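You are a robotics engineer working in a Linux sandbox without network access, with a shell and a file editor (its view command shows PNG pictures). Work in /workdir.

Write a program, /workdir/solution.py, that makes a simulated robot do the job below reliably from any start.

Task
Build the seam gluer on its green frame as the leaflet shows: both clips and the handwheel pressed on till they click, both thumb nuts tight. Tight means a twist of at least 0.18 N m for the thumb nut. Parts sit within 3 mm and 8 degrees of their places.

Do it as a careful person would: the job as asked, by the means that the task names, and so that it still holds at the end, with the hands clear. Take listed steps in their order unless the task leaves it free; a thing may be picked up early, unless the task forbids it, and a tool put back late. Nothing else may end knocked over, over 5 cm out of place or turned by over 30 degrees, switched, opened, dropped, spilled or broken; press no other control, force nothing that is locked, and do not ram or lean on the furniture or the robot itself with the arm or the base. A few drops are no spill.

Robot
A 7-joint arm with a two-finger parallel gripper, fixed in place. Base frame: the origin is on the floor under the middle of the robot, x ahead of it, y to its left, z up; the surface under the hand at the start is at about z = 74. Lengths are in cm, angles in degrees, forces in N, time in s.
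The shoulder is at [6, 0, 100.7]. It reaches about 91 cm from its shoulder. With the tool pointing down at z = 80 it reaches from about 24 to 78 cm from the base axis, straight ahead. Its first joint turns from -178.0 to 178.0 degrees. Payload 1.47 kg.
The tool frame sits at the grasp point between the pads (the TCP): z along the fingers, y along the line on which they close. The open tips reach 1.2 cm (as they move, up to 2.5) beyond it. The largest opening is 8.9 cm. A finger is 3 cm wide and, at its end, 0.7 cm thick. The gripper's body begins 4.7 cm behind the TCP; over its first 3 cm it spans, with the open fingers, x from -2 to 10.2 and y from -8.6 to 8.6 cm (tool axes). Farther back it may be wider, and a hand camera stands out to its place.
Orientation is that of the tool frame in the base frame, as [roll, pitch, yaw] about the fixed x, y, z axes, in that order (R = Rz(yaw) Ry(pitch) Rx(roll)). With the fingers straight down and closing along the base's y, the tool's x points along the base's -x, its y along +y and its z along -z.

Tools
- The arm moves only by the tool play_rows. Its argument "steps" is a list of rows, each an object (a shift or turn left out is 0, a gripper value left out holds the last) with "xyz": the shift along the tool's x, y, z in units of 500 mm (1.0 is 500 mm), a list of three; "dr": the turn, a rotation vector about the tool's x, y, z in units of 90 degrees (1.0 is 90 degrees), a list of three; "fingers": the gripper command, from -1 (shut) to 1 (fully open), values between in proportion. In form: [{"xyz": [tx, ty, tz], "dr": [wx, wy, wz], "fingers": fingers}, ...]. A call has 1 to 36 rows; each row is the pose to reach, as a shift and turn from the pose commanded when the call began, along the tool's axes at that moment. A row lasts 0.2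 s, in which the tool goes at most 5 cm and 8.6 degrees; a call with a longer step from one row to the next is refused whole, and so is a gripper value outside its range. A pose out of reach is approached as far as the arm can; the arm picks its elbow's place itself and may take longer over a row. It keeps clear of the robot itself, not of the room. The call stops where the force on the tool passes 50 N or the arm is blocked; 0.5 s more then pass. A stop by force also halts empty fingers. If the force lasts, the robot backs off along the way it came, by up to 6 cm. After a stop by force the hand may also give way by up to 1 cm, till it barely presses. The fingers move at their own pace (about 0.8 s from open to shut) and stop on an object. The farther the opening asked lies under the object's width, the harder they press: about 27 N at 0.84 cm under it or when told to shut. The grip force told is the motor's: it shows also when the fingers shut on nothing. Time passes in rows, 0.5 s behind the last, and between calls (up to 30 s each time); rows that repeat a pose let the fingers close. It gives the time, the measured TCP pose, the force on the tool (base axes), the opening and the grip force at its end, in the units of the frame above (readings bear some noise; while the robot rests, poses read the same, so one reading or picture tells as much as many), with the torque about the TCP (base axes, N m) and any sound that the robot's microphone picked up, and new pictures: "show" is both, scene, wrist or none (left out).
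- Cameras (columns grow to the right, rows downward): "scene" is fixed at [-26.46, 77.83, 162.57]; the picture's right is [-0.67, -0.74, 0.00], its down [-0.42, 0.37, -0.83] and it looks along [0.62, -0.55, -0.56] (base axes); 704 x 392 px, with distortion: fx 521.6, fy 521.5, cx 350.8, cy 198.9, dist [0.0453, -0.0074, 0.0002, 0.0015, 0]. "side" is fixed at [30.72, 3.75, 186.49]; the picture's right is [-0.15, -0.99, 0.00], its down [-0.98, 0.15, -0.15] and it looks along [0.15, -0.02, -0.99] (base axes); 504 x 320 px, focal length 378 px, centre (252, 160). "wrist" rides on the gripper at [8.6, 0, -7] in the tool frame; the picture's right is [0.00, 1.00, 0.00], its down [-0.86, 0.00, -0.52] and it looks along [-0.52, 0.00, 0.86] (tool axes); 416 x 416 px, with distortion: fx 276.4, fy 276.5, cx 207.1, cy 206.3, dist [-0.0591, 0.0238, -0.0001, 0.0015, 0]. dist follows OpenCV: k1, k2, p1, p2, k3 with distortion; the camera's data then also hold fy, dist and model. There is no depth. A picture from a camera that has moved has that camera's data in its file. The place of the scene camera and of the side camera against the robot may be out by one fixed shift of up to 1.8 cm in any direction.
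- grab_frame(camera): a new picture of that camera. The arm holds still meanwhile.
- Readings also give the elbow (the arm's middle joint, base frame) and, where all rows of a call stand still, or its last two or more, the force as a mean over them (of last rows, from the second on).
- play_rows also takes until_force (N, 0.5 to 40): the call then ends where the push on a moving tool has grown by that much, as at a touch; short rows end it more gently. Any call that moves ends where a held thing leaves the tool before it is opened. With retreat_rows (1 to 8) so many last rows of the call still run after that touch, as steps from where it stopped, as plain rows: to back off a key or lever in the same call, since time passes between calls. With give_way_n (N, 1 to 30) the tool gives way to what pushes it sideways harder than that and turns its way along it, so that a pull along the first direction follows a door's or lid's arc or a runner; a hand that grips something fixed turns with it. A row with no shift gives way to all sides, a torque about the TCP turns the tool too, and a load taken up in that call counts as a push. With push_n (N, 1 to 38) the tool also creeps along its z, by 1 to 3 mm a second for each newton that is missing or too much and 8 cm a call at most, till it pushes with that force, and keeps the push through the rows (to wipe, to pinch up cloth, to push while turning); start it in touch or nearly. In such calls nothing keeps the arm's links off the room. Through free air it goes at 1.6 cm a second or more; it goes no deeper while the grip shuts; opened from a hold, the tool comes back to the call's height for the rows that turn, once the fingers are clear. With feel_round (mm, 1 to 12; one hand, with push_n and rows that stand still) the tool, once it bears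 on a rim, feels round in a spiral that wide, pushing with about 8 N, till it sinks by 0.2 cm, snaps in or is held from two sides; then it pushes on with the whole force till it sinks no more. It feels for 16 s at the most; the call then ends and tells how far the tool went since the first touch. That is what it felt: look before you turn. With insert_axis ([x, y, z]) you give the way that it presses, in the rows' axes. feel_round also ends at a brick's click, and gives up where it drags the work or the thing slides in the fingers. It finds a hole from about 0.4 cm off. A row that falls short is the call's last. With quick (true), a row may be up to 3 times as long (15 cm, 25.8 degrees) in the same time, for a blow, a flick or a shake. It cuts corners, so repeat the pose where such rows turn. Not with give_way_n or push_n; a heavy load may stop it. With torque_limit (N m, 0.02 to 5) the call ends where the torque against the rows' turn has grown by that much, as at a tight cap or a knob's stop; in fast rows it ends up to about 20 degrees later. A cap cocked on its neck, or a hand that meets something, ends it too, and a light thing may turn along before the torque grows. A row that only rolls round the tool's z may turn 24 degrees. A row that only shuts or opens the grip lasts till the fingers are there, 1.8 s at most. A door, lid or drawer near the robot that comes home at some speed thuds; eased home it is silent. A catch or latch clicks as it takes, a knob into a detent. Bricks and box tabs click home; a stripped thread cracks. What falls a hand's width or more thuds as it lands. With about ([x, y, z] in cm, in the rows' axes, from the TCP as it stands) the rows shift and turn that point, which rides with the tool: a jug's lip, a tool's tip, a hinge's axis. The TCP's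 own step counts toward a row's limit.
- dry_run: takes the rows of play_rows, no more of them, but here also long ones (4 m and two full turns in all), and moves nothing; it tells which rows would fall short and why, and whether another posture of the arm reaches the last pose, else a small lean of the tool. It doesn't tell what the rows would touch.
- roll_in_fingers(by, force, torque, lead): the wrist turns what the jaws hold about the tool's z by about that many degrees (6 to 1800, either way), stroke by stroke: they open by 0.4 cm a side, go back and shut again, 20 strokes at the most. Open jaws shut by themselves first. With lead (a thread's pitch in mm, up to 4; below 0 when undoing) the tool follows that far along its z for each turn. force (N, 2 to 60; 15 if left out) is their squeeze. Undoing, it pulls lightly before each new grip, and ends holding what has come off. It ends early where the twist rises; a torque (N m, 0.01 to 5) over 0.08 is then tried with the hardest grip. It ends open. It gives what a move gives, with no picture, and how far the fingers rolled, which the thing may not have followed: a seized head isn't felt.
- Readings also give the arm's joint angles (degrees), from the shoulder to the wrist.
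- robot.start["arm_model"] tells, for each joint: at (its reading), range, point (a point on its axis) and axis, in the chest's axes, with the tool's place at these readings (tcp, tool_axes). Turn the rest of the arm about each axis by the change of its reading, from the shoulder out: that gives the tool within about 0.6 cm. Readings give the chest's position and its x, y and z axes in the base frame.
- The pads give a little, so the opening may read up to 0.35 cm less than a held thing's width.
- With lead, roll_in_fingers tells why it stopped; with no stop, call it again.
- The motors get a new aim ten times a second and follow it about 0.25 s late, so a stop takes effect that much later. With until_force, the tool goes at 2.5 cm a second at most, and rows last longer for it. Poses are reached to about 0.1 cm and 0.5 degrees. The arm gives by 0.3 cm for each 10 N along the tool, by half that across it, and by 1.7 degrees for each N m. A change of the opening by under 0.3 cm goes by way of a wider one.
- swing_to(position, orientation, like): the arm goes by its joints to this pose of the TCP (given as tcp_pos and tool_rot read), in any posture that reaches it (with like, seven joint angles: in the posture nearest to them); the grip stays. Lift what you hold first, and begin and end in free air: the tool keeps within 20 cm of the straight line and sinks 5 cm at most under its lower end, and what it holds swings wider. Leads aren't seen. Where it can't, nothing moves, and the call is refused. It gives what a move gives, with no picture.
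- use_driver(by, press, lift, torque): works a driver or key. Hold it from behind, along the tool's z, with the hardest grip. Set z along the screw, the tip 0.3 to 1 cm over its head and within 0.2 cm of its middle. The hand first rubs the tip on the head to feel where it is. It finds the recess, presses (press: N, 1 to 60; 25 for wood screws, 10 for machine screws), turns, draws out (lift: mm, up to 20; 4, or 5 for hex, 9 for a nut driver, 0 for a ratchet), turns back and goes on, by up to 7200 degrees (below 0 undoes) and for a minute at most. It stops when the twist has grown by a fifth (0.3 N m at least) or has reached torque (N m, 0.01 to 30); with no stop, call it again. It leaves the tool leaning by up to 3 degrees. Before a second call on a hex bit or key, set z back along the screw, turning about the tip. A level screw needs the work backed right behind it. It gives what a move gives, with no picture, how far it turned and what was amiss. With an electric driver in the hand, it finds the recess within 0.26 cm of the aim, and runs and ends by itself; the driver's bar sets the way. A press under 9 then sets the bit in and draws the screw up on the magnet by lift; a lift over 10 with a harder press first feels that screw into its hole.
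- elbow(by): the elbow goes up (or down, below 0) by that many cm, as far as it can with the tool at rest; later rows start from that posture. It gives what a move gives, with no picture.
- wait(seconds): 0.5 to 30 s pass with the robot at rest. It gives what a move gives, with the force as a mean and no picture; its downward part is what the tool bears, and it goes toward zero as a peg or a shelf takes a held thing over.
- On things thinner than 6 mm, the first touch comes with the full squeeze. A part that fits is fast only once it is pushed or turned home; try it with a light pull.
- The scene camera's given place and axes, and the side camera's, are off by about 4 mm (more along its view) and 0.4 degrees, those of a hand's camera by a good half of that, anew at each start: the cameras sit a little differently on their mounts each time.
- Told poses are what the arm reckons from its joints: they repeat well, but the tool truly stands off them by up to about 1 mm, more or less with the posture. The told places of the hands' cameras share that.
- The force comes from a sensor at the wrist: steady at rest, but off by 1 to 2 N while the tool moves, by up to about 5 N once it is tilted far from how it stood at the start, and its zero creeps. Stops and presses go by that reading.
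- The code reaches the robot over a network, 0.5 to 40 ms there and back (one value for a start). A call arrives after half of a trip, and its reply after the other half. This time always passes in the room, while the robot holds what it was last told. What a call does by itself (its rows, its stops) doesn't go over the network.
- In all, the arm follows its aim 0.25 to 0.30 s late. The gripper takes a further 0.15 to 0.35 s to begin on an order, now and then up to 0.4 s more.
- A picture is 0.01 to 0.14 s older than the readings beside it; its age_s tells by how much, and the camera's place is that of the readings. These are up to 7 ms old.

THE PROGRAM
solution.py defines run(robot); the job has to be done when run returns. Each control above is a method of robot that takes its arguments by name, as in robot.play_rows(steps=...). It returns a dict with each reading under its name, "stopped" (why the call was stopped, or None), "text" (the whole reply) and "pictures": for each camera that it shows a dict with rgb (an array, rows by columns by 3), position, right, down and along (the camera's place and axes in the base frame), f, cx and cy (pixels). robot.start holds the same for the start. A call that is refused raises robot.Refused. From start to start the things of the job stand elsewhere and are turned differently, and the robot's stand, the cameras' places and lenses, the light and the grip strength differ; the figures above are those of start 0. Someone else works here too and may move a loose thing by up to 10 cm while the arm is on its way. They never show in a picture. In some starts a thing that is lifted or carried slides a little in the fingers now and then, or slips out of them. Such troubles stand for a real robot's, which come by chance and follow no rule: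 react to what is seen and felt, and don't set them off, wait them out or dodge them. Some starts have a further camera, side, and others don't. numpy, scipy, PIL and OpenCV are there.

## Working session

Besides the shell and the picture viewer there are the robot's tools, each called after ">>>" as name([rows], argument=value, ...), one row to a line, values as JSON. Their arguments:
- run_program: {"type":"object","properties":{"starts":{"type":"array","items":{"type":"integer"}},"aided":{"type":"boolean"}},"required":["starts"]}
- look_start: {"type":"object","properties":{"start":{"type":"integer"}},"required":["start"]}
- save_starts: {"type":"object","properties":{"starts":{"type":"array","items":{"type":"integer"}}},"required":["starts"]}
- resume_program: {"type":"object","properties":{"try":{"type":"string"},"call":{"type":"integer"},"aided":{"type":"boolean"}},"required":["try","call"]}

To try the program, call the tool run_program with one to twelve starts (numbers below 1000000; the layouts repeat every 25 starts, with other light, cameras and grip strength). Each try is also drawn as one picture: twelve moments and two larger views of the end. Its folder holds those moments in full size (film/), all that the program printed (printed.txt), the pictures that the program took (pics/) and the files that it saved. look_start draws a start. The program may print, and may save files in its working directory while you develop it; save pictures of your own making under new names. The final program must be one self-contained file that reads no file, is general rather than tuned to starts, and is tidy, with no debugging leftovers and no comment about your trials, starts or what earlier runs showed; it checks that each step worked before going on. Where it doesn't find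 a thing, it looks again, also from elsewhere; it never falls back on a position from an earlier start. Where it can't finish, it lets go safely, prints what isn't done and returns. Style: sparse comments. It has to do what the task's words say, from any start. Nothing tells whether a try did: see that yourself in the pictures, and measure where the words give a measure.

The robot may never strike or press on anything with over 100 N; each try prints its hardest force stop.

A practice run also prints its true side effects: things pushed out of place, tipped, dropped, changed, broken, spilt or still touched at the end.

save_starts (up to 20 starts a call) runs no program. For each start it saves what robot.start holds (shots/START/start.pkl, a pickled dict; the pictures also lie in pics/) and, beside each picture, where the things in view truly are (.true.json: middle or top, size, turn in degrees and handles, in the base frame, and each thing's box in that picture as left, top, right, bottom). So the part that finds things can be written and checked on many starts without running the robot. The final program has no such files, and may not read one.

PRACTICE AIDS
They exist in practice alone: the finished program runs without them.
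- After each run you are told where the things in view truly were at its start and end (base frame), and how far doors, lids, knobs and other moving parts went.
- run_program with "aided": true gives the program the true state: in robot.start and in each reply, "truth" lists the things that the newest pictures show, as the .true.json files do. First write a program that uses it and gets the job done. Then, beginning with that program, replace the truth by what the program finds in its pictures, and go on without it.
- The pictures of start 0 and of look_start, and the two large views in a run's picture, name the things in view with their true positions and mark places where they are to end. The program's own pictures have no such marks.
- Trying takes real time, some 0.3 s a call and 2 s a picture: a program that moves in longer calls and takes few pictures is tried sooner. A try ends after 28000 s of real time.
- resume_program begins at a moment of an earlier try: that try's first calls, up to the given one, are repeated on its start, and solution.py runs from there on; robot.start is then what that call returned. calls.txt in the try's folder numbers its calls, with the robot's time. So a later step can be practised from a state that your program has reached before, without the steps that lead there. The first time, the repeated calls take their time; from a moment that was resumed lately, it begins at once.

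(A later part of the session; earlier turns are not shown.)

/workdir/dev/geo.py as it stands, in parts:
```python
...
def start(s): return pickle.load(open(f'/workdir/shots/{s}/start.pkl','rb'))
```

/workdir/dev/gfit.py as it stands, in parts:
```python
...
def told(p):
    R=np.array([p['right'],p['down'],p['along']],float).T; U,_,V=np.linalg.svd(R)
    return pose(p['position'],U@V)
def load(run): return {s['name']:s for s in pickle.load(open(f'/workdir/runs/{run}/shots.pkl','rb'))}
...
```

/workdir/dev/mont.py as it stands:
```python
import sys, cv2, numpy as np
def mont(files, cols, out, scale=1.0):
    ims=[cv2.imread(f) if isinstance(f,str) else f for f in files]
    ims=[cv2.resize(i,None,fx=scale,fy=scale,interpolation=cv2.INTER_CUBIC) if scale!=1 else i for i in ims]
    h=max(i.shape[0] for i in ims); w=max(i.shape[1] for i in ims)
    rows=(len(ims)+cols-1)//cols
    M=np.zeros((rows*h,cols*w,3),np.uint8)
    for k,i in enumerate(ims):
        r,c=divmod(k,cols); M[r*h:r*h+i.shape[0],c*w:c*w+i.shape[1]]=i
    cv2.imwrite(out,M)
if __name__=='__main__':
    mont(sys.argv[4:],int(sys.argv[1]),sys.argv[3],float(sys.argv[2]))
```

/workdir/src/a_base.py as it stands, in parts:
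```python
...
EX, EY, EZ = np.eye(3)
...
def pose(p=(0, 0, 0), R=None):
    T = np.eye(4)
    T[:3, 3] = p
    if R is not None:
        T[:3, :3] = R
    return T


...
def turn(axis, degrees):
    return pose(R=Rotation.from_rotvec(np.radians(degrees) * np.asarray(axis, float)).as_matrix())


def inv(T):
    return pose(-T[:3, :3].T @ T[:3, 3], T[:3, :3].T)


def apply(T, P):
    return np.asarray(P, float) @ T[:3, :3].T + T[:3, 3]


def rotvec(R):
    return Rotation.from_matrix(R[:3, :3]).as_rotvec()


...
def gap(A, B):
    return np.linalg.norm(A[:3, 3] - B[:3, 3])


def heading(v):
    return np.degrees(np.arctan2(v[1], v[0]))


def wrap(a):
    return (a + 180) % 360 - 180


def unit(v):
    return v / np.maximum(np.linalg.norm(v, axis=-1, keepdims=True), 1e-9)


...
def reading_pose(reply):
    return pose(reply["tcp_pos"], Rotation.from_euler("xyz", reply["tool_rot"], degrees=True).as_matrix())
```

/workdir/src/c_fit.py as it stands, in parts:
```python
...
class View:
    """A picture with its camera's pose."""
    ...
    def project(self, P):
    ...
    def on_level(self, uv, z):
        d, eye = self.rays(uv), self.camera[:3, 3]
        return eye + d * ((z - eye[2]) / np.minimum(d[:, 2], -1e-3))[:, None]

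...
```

View /workdir/out/m.png

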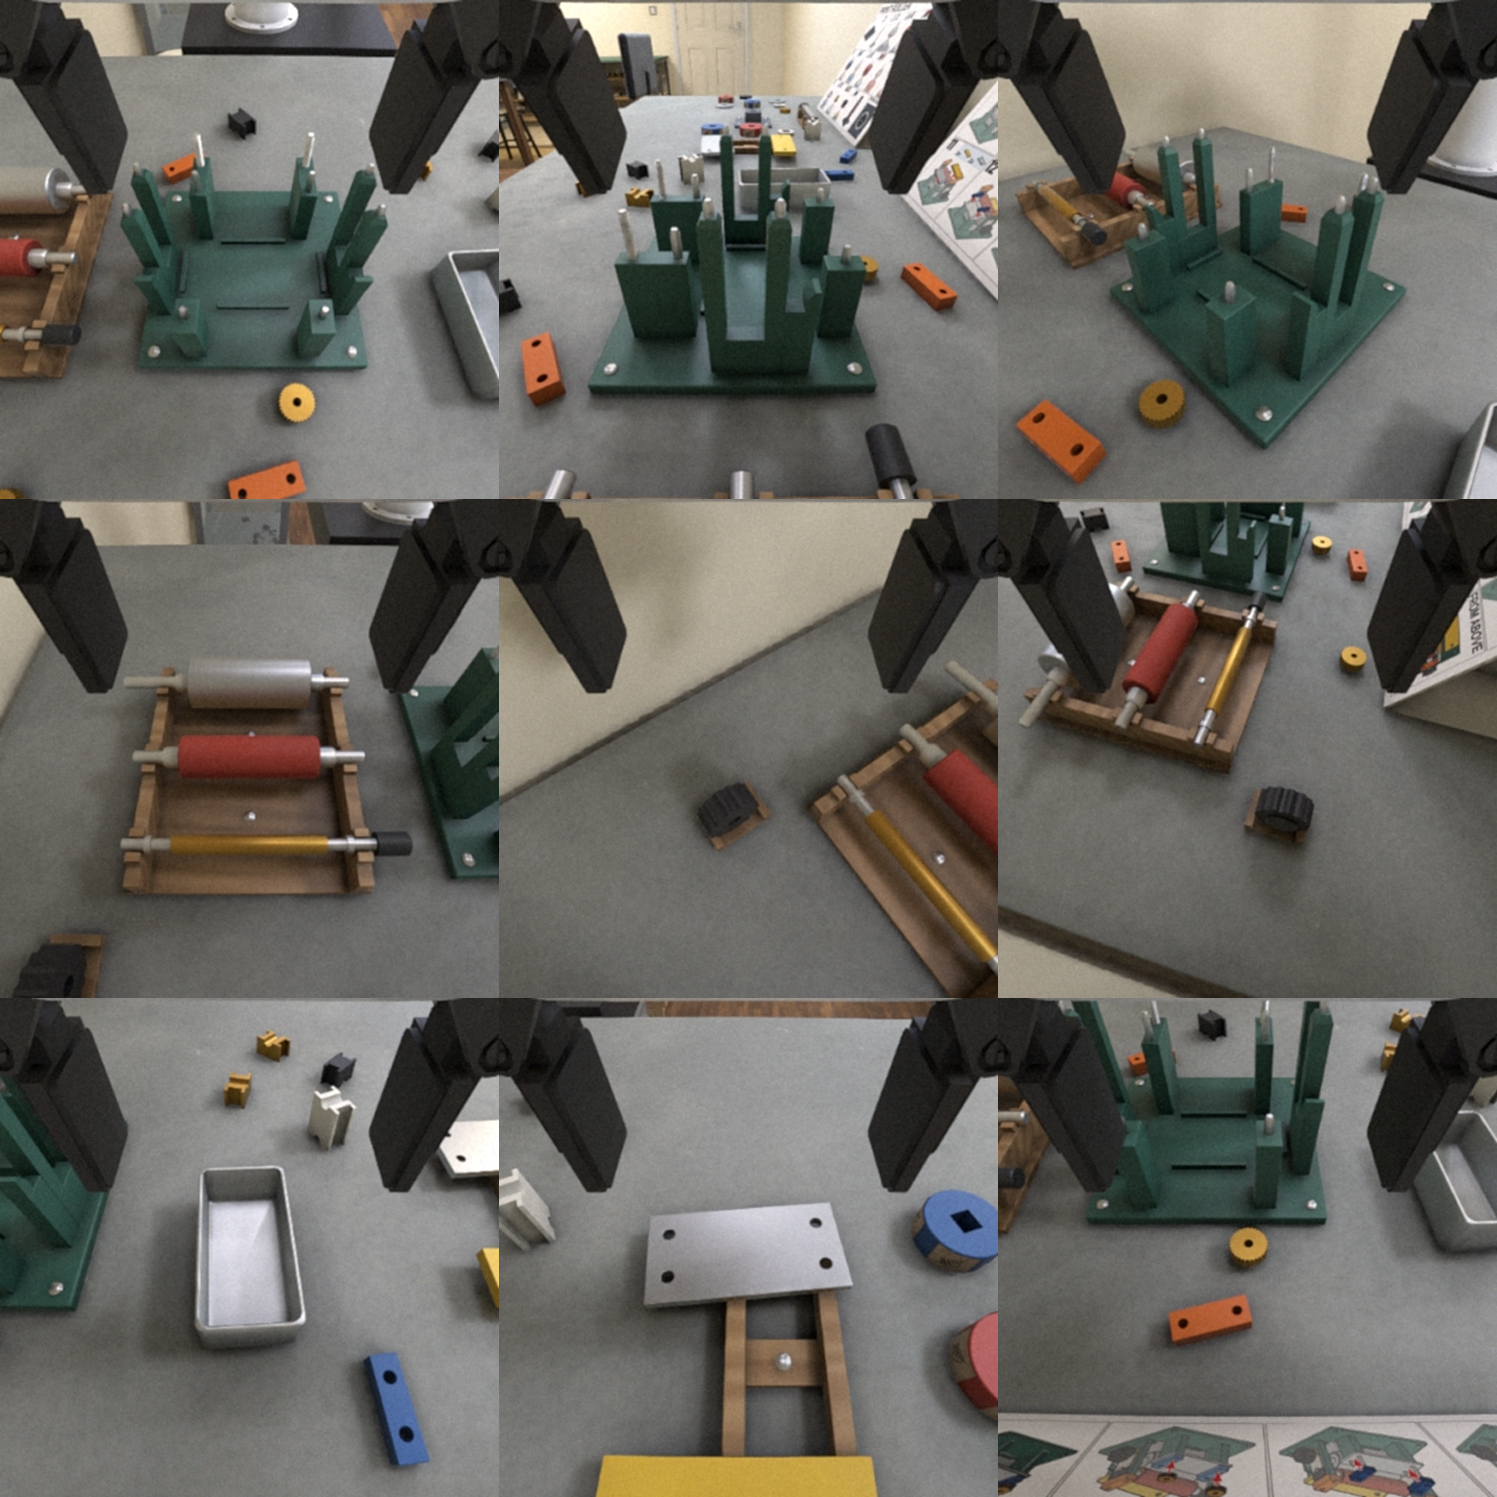

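View /workdir/out/m2.png

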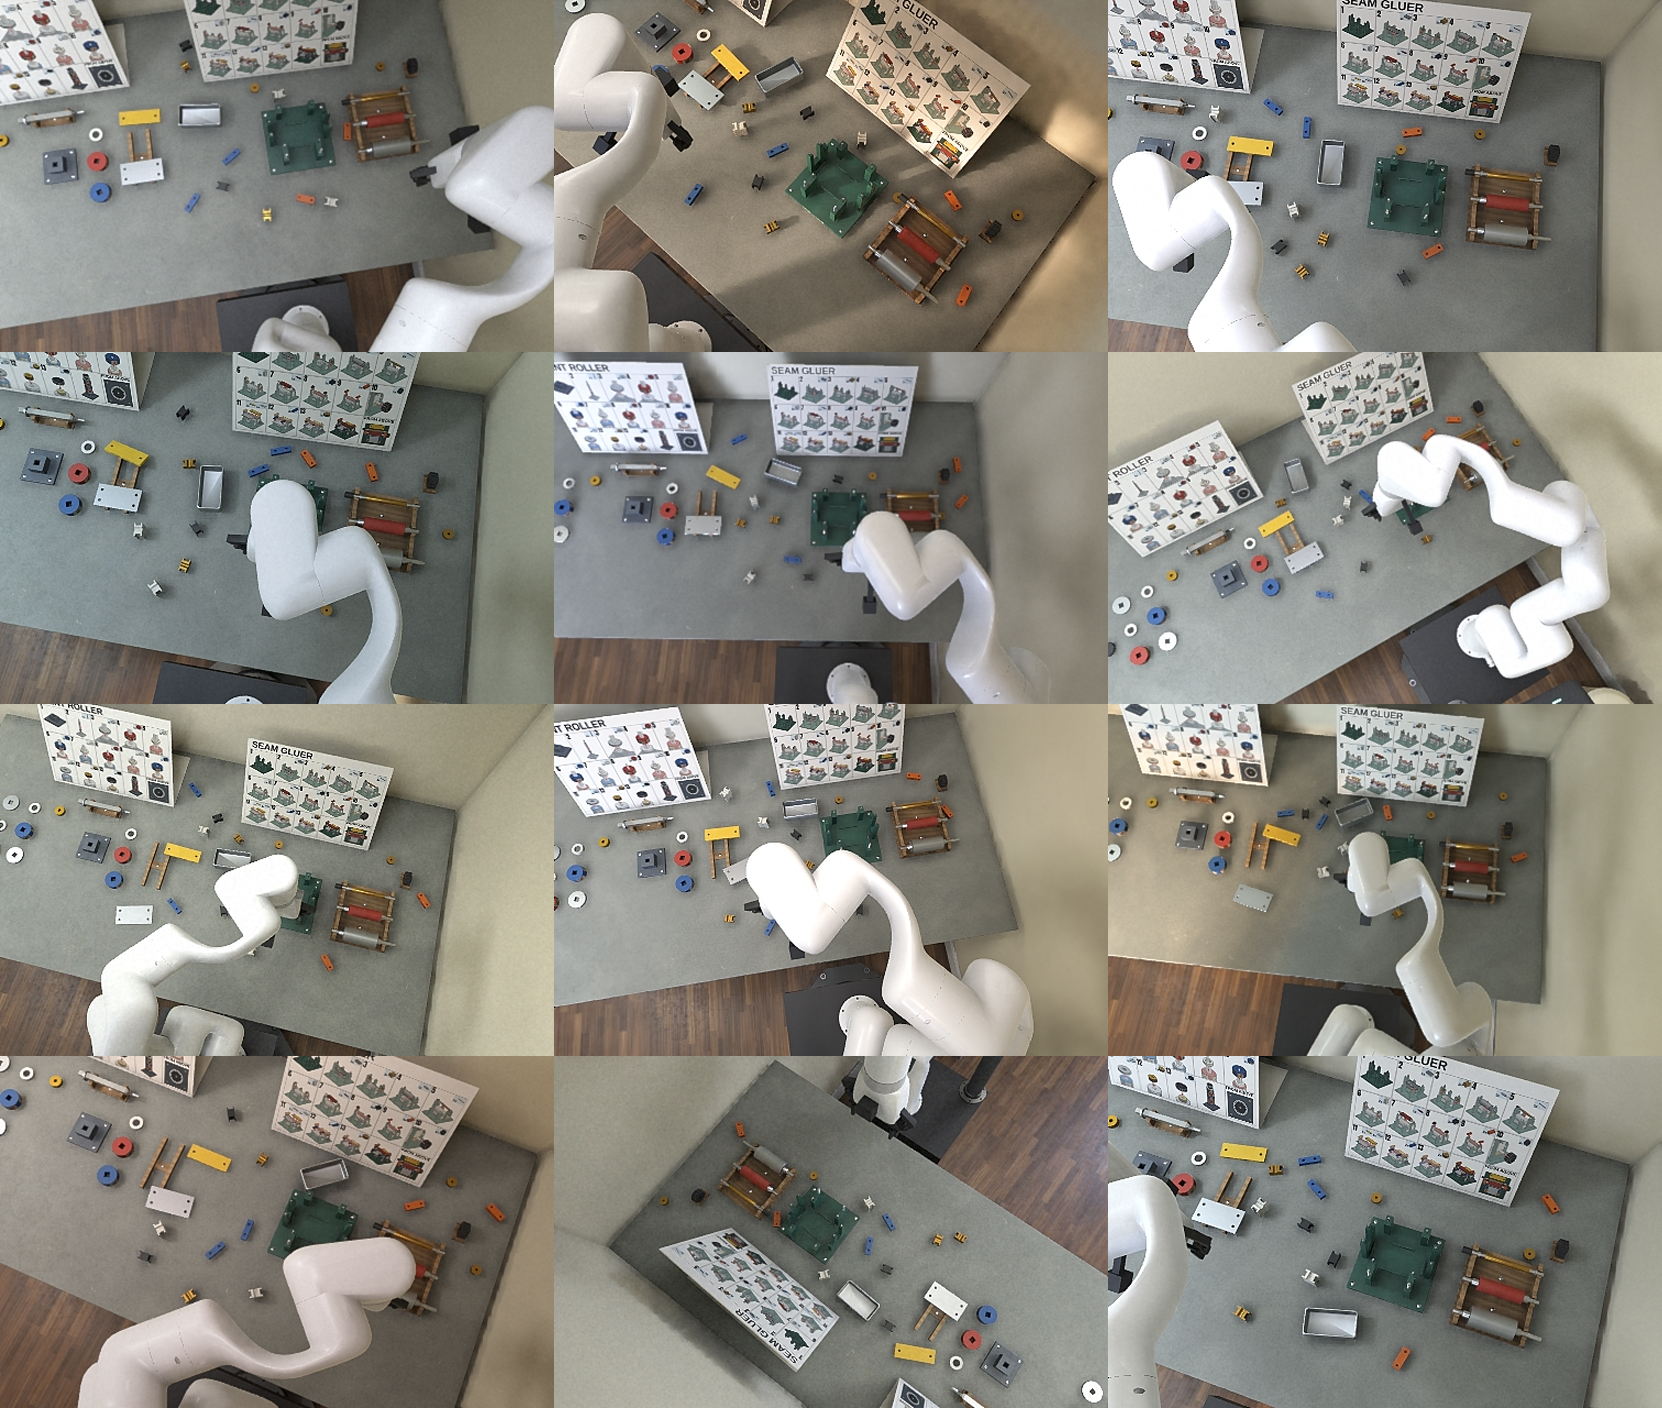

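```bash
cd /workdir/dev; python3 -c "
from gfit import *
par,T,m=pickle.load(open('frame.pkl','rb')); print({k:round(float(v),2) for k,v in par.items()})
s=pickle.load(open('../shots/0/start.pkl','rb')); print(s['arm_model']); print([k for k in s]); print({k:(v if k!='rgb' else None) for k,v in s['pictures']['wrist'].items()})
for i in range(12):
    s=pickle.load(open(f'../shots/{i}/start.pkl','rb')); print(i,s['tcp_pos'],s['tool_rot'],s['joint angles'],list(s['pictures']), s['arm_model']['joints'][0]['point'] if 'joints' in s['arm_model'] else '')
S=load('005_start2')
L=[]
for k in ('sg90','sfinger_-1','sfinger_1'):
    p=S[k]; v=View(p,told(p)); u=v.project(np.array(p['tcp'])+[0,0,8.]).astype(int)
    im=cv2.copyMakeBorder(p['rgb'][:,:,::-1],80,80,80,80,0)[u[1]:u[1]+160,u[0]:u[0]+160]; L.append(cv2.resize(im,None,fx=3.3,fy=3.3,interpolation=cv2.INTER_CUBIC))
mont(L,3,'../out/m.png')
"
```

```text
{'bx0': -9.84, 'bx1': 8.2, 'by': 9.03, 'bz': 0.94, 'po': 2.22, 'pi': 1.12, 'lo': 4.01, 'li': 3.31, 'lz': 7.62, 'lz2': 7.01, 'nz': 6.2, 'pz': 11.6, 'sz': 3.94, 'uy0': 6.88, 'uy1': 8.06, 'ppx': 1.67, 'ppr': 0.26, 'ppz': 12.54, 'f0': -7.93, 'f1': -3.57, 'y0': 3.72, 'y1': 5.16, 'fz': 7.39, 'r0': 5.05, 'r1': 7.46, 'rz': 6.95, 'stx': -6.97, 'str': 0.27, 'stz': 10.62, 'fpx': -4.15, 'fpr': 0.22, 'fpz': 9.4, 'rpx': 6.27, 'rpr': 0.2, 'rpz': 8.17, 'a0': 3.1, 'a1': 3.5, 'al': 3.0, 'az': 1.53, 'cl': 1.97, 'c0': 5.9, 'c1': 6.3}
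{'at': [-30.17, -11.04, -10.72, 102.21, -2.04, 88.65, 139.36], 'range': [[-175.0, 175.0], [-116.0, 118.0], [-175.0, 175.0], [-3.0, 181.0], [-175.0, 175.0], [-95.0, 178.0], [-175.0, 175.0]], 'point': [[6.0, 0.0, 0.0], [6.0, 0.0, 0.0], [1.15, 2.82, 28.76], [5.03, -0.57, 29.75], [30.97, -23.2, 36.68], [30.97, -23.2, 36.68], [36.74, -28.15, 26.98]], 'axis': [[0.0, 0.0, 1.0], [0.5026, 0.8645, 0.0], [-0.1656, 0.0963, 0.9815], [0.6517, 0.7577, 0.0356], [0.7585, -0.6513, -0.0236], [0.6514, 0.7587, 0.0001], [0.0, 0.0001, -1.0]], 'slides': [False, False, False, False, False, False, False], 'tcp': [36.74, -28.15, 12.0], 'tool_axes': [[-1.0, 0.0002, 0.0], [0.0002, 1.0, 0.0001], [0.0, 0.0001, -1.0]]}
['stopped', 'text', 'time_s', 'tcp_pos', 'tool_rot', 'contact_force', 'ft_torque', 'gripper_width', 'grip_force', 'joint angles', 'elbow', 'chest position', 'chest axes', 'pictures', 'arm_model']
{'position': array([ 28.13, -28.14, 119.76]), 'right': array([ 0.001,  1.   , -0.   ]), 'down': array([ 0.855, -0.001,  0.518]), 'along': array([ 0.518, -0.001, -0.855]), 'f': 276.4, 'cx': 207.1, 'cy': 206.3, 'fy': 276.5, 'dist': array([-0.059,  0.024, -0.   ,  0.002,  0.   ]), 'model': 'radial', 'age_s': 0.032, 'rgb': None}
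0 [36.75, -28.17, 112.69] [-180.0, 0.0, -180.0] [-30.2, -11.0, -10.7, 102.2, -2.0, 88.7, 139.4] ['scene', 'wrist', 'side'] 
1 [37.18, 22.96, 107.13] [180.0, 0.0, 180.0] [50.5, -18.3, -11.9, 117.9, -3.7, 80.0, -140.1] ['scene', 'wrist', 'side'] 
2 [41.38, 33.73, 103.55] [180.0, 0.0, 180.0] [41.9, 1.9, 1.7, 103.4, 0.0, 74.7, -136.3] ['scene', 'wrist', 'side'] 
3 [39.08, -2.65, 110.39] [180.0, 0.0, 179.9] [69.6, -49.3, -44.1, 118.0, -32.3, 100.1, -148.9] ['scene', 'wrist', 'side'] 
4 [37.5, -1.65, 110.85] [-179.9, 0.1, 179.9] [78.2, -57.4, -42.5, 118.7, -36.7, 106.6, -140.0] ['scene', 'wrist', 'side'] 
5 [43.72, 8.17, 109.27] [179.9, 0.0, 179.8] [86.7, -37.3, -52.5, 112.5, -28.7, 92.0, -140.3] ['scene', 'wrist', 'side'] 
6 [44.43, -6.43, 109.34] [179.9, 0.0, 179.9] [-93.3, -44.2, 55.3, 110.9, 35.2, 96.6, 137.4] ['scene', 'wrist', 'side'] 
7 [33.98, 11.86, 114.38] [179.9, 0.1, -180.0] [66.4, -37.3, -26.7, 115.8, -16.0, 97.9, -137.7] ['scene', 'wrist', 'side'] 
8 [39.1, -2.43, 106.91] [-180.0, 0.0, 179.9] [66.4, -49.6, -45.2, 124.5, -32.8, 94.4, -149.5] ['scene', 'wrist', 'side'] 
9 [41.58, -6.75, 110.36] [180.0, 0.0, 179.9] [-93.1, -49.0, 50.0, 113.2, 36.0, 100.8, 132.7] ['scene', 'wrist', 'side'] 
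10 [38.59, 6.34, 114.22] [-180.0, 0.0, 179.9] [80.0, -42.3, -41.0, 111.1, -26.8, 102.0, -138.7] ['scene', 'wrist', 'side'] 
11 [38.91, 25.05, 109.58] [-179.9, 0.0, 179.9] [40.7, -12.4, -2.9, 108.9, -0.7, 83.5, -142.0] ['scene', 'wrist', 'side'] 
```

View /workdir/out/m.png

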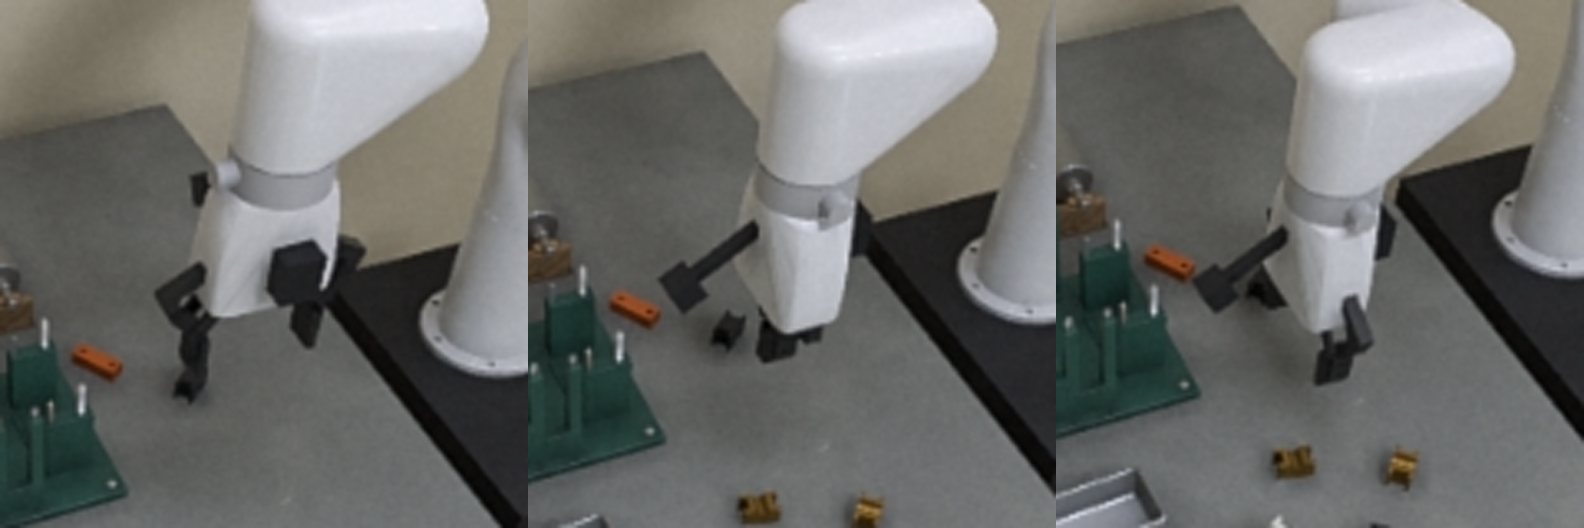

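```bash
cd /workdir; cat > dev/survey.py <<'EOF'

import pickle
DOWN = pose(R=np.diag([1.0, -1.0, -1.0]))
def tool(p, yaw, lean=0.0): return pose(p) @ turn(EZ, yaw) @ turn(EY, -lean) @ DOWN
def split(T):
    z = T[:3, 2]; axis = np.cross(-EZ, z); tilt = unit(axis) * np.arctan2(np.linalg.norm(axis), -z[2])
    az = heading(T[:3, 3] - [6, 0, 0])
    return np.r_[T[:3, 3], tilt, az + wrap(heading(Rotation.from_rotvec(-tilt).apply(T[:3, 0])) - az)]
def join(c): return pose(c[:3], Rotation.from_rotvec(c[3:6]).as_matrix()) @ turn(EZ, c[6]) @ DOWN
class A:
    def __init__(s, r): s.r = r; s.T = reading_pose(r.start); s.out = []
    def go(s, B):
        a, b = split(s.T), split(B); n = int(max(gap(s.T, B) / 4.5, (abs(a[6] - b[6]) + np.degrees(np.linalg.norm(a[3:6] - b[3:6]))) / 8)) + 1
        P = [join(a + (b - a) * (k + 1) / n) for k in range(n)]
        for i in range(0, n, 36):
            rows = [dict(xyz=((inv(s.T) @ Q)[:3, 3] / 50).tolist(), dr=(rotvec(inv(s.T) @ Q) / np.pi * 2).tolist()) for Q in P[i:i + 36]]
            s.last = s.r.play_rows(steps=rows); s.T = P[i:i + 36][-1]
            if s.last['stopped'] or 'out of reach' in s.last['text']: print(s.last['text']); s.T = reading_pose(s.last); break
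    def look(s, T, name):
        s.go(T); r = s.r.grab_frame(camera='wrist'); p = dict(r['pictures']['wrist'])
        p.update(name=name, tcp=r['tcp_pos'], rot=r['tool_rot'], truth=r.get('truth'), q=r['joint angles'], w=r['gripper_width']); s.out.append(p); return p
def run(robot):
    a = A(robot)
    a.T = reading_pose(robot.swing_to(position=[50, 0, 108], orientation=[180, 0, 0], like=[0, 0, 0, 97, 0, 88, 0]))
    G = []
    for r, z, lean, azs in ((45, 102, 0, (-27, -2, 22, 46)), (60, 98.5, 31, (46, 22, -2, -27))):
        for az in azs:
            p = a.look(tool((6 + r * np.cos(np.radians(az)), r * np.sin(np.radians(az)), z), az, lean), f'S{r}_{az}')
            if az == -2 and r == 60:
                v = View(p, pose(p['position'], np.array([p['right'], p['down'], p['along']]).T))
                c = v.rgb + 8; m = (c[..., 1] > 1.35 * c[..., 0]) & (c[..., 1] > 1.05 * c[..., 2])
                m = cv2.morphologyEx(m.astype(np.uint8), cv2.MORPH_OPEN, np.ones((5, 5)))
                G = np.median(v.on_level(np.argwhere(m)[:, ::-1], 75), 0)
    print(G)
    for yaw, lean, d, z in ((-90, 0, 9, 94), (-45, 20, 0, 93), (0, 0, 9, 94), (45, -15, 12, 97), (90, 0, 9, 94), (0, 25, -2, 94)):
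        a.look(tool((G[0] + d * np.cos(np.radians(yaw)), G[1] + d * np.sin(np.radians(yaw)), z), yaw, lean), f'F{yaw}_{lean}')
    pickle.dump((a.out, {k: v for k, v in robot.start.items() if k != 'truth'}, robot.start.get('truth')), open('shots.pkl', 'wb'))
EOF
cat src/a_base.py src/b_shapes.py src/c_fit.py dev/survey.py > solution.py; python3 -c "import solution"
```

```text
(no output)
```

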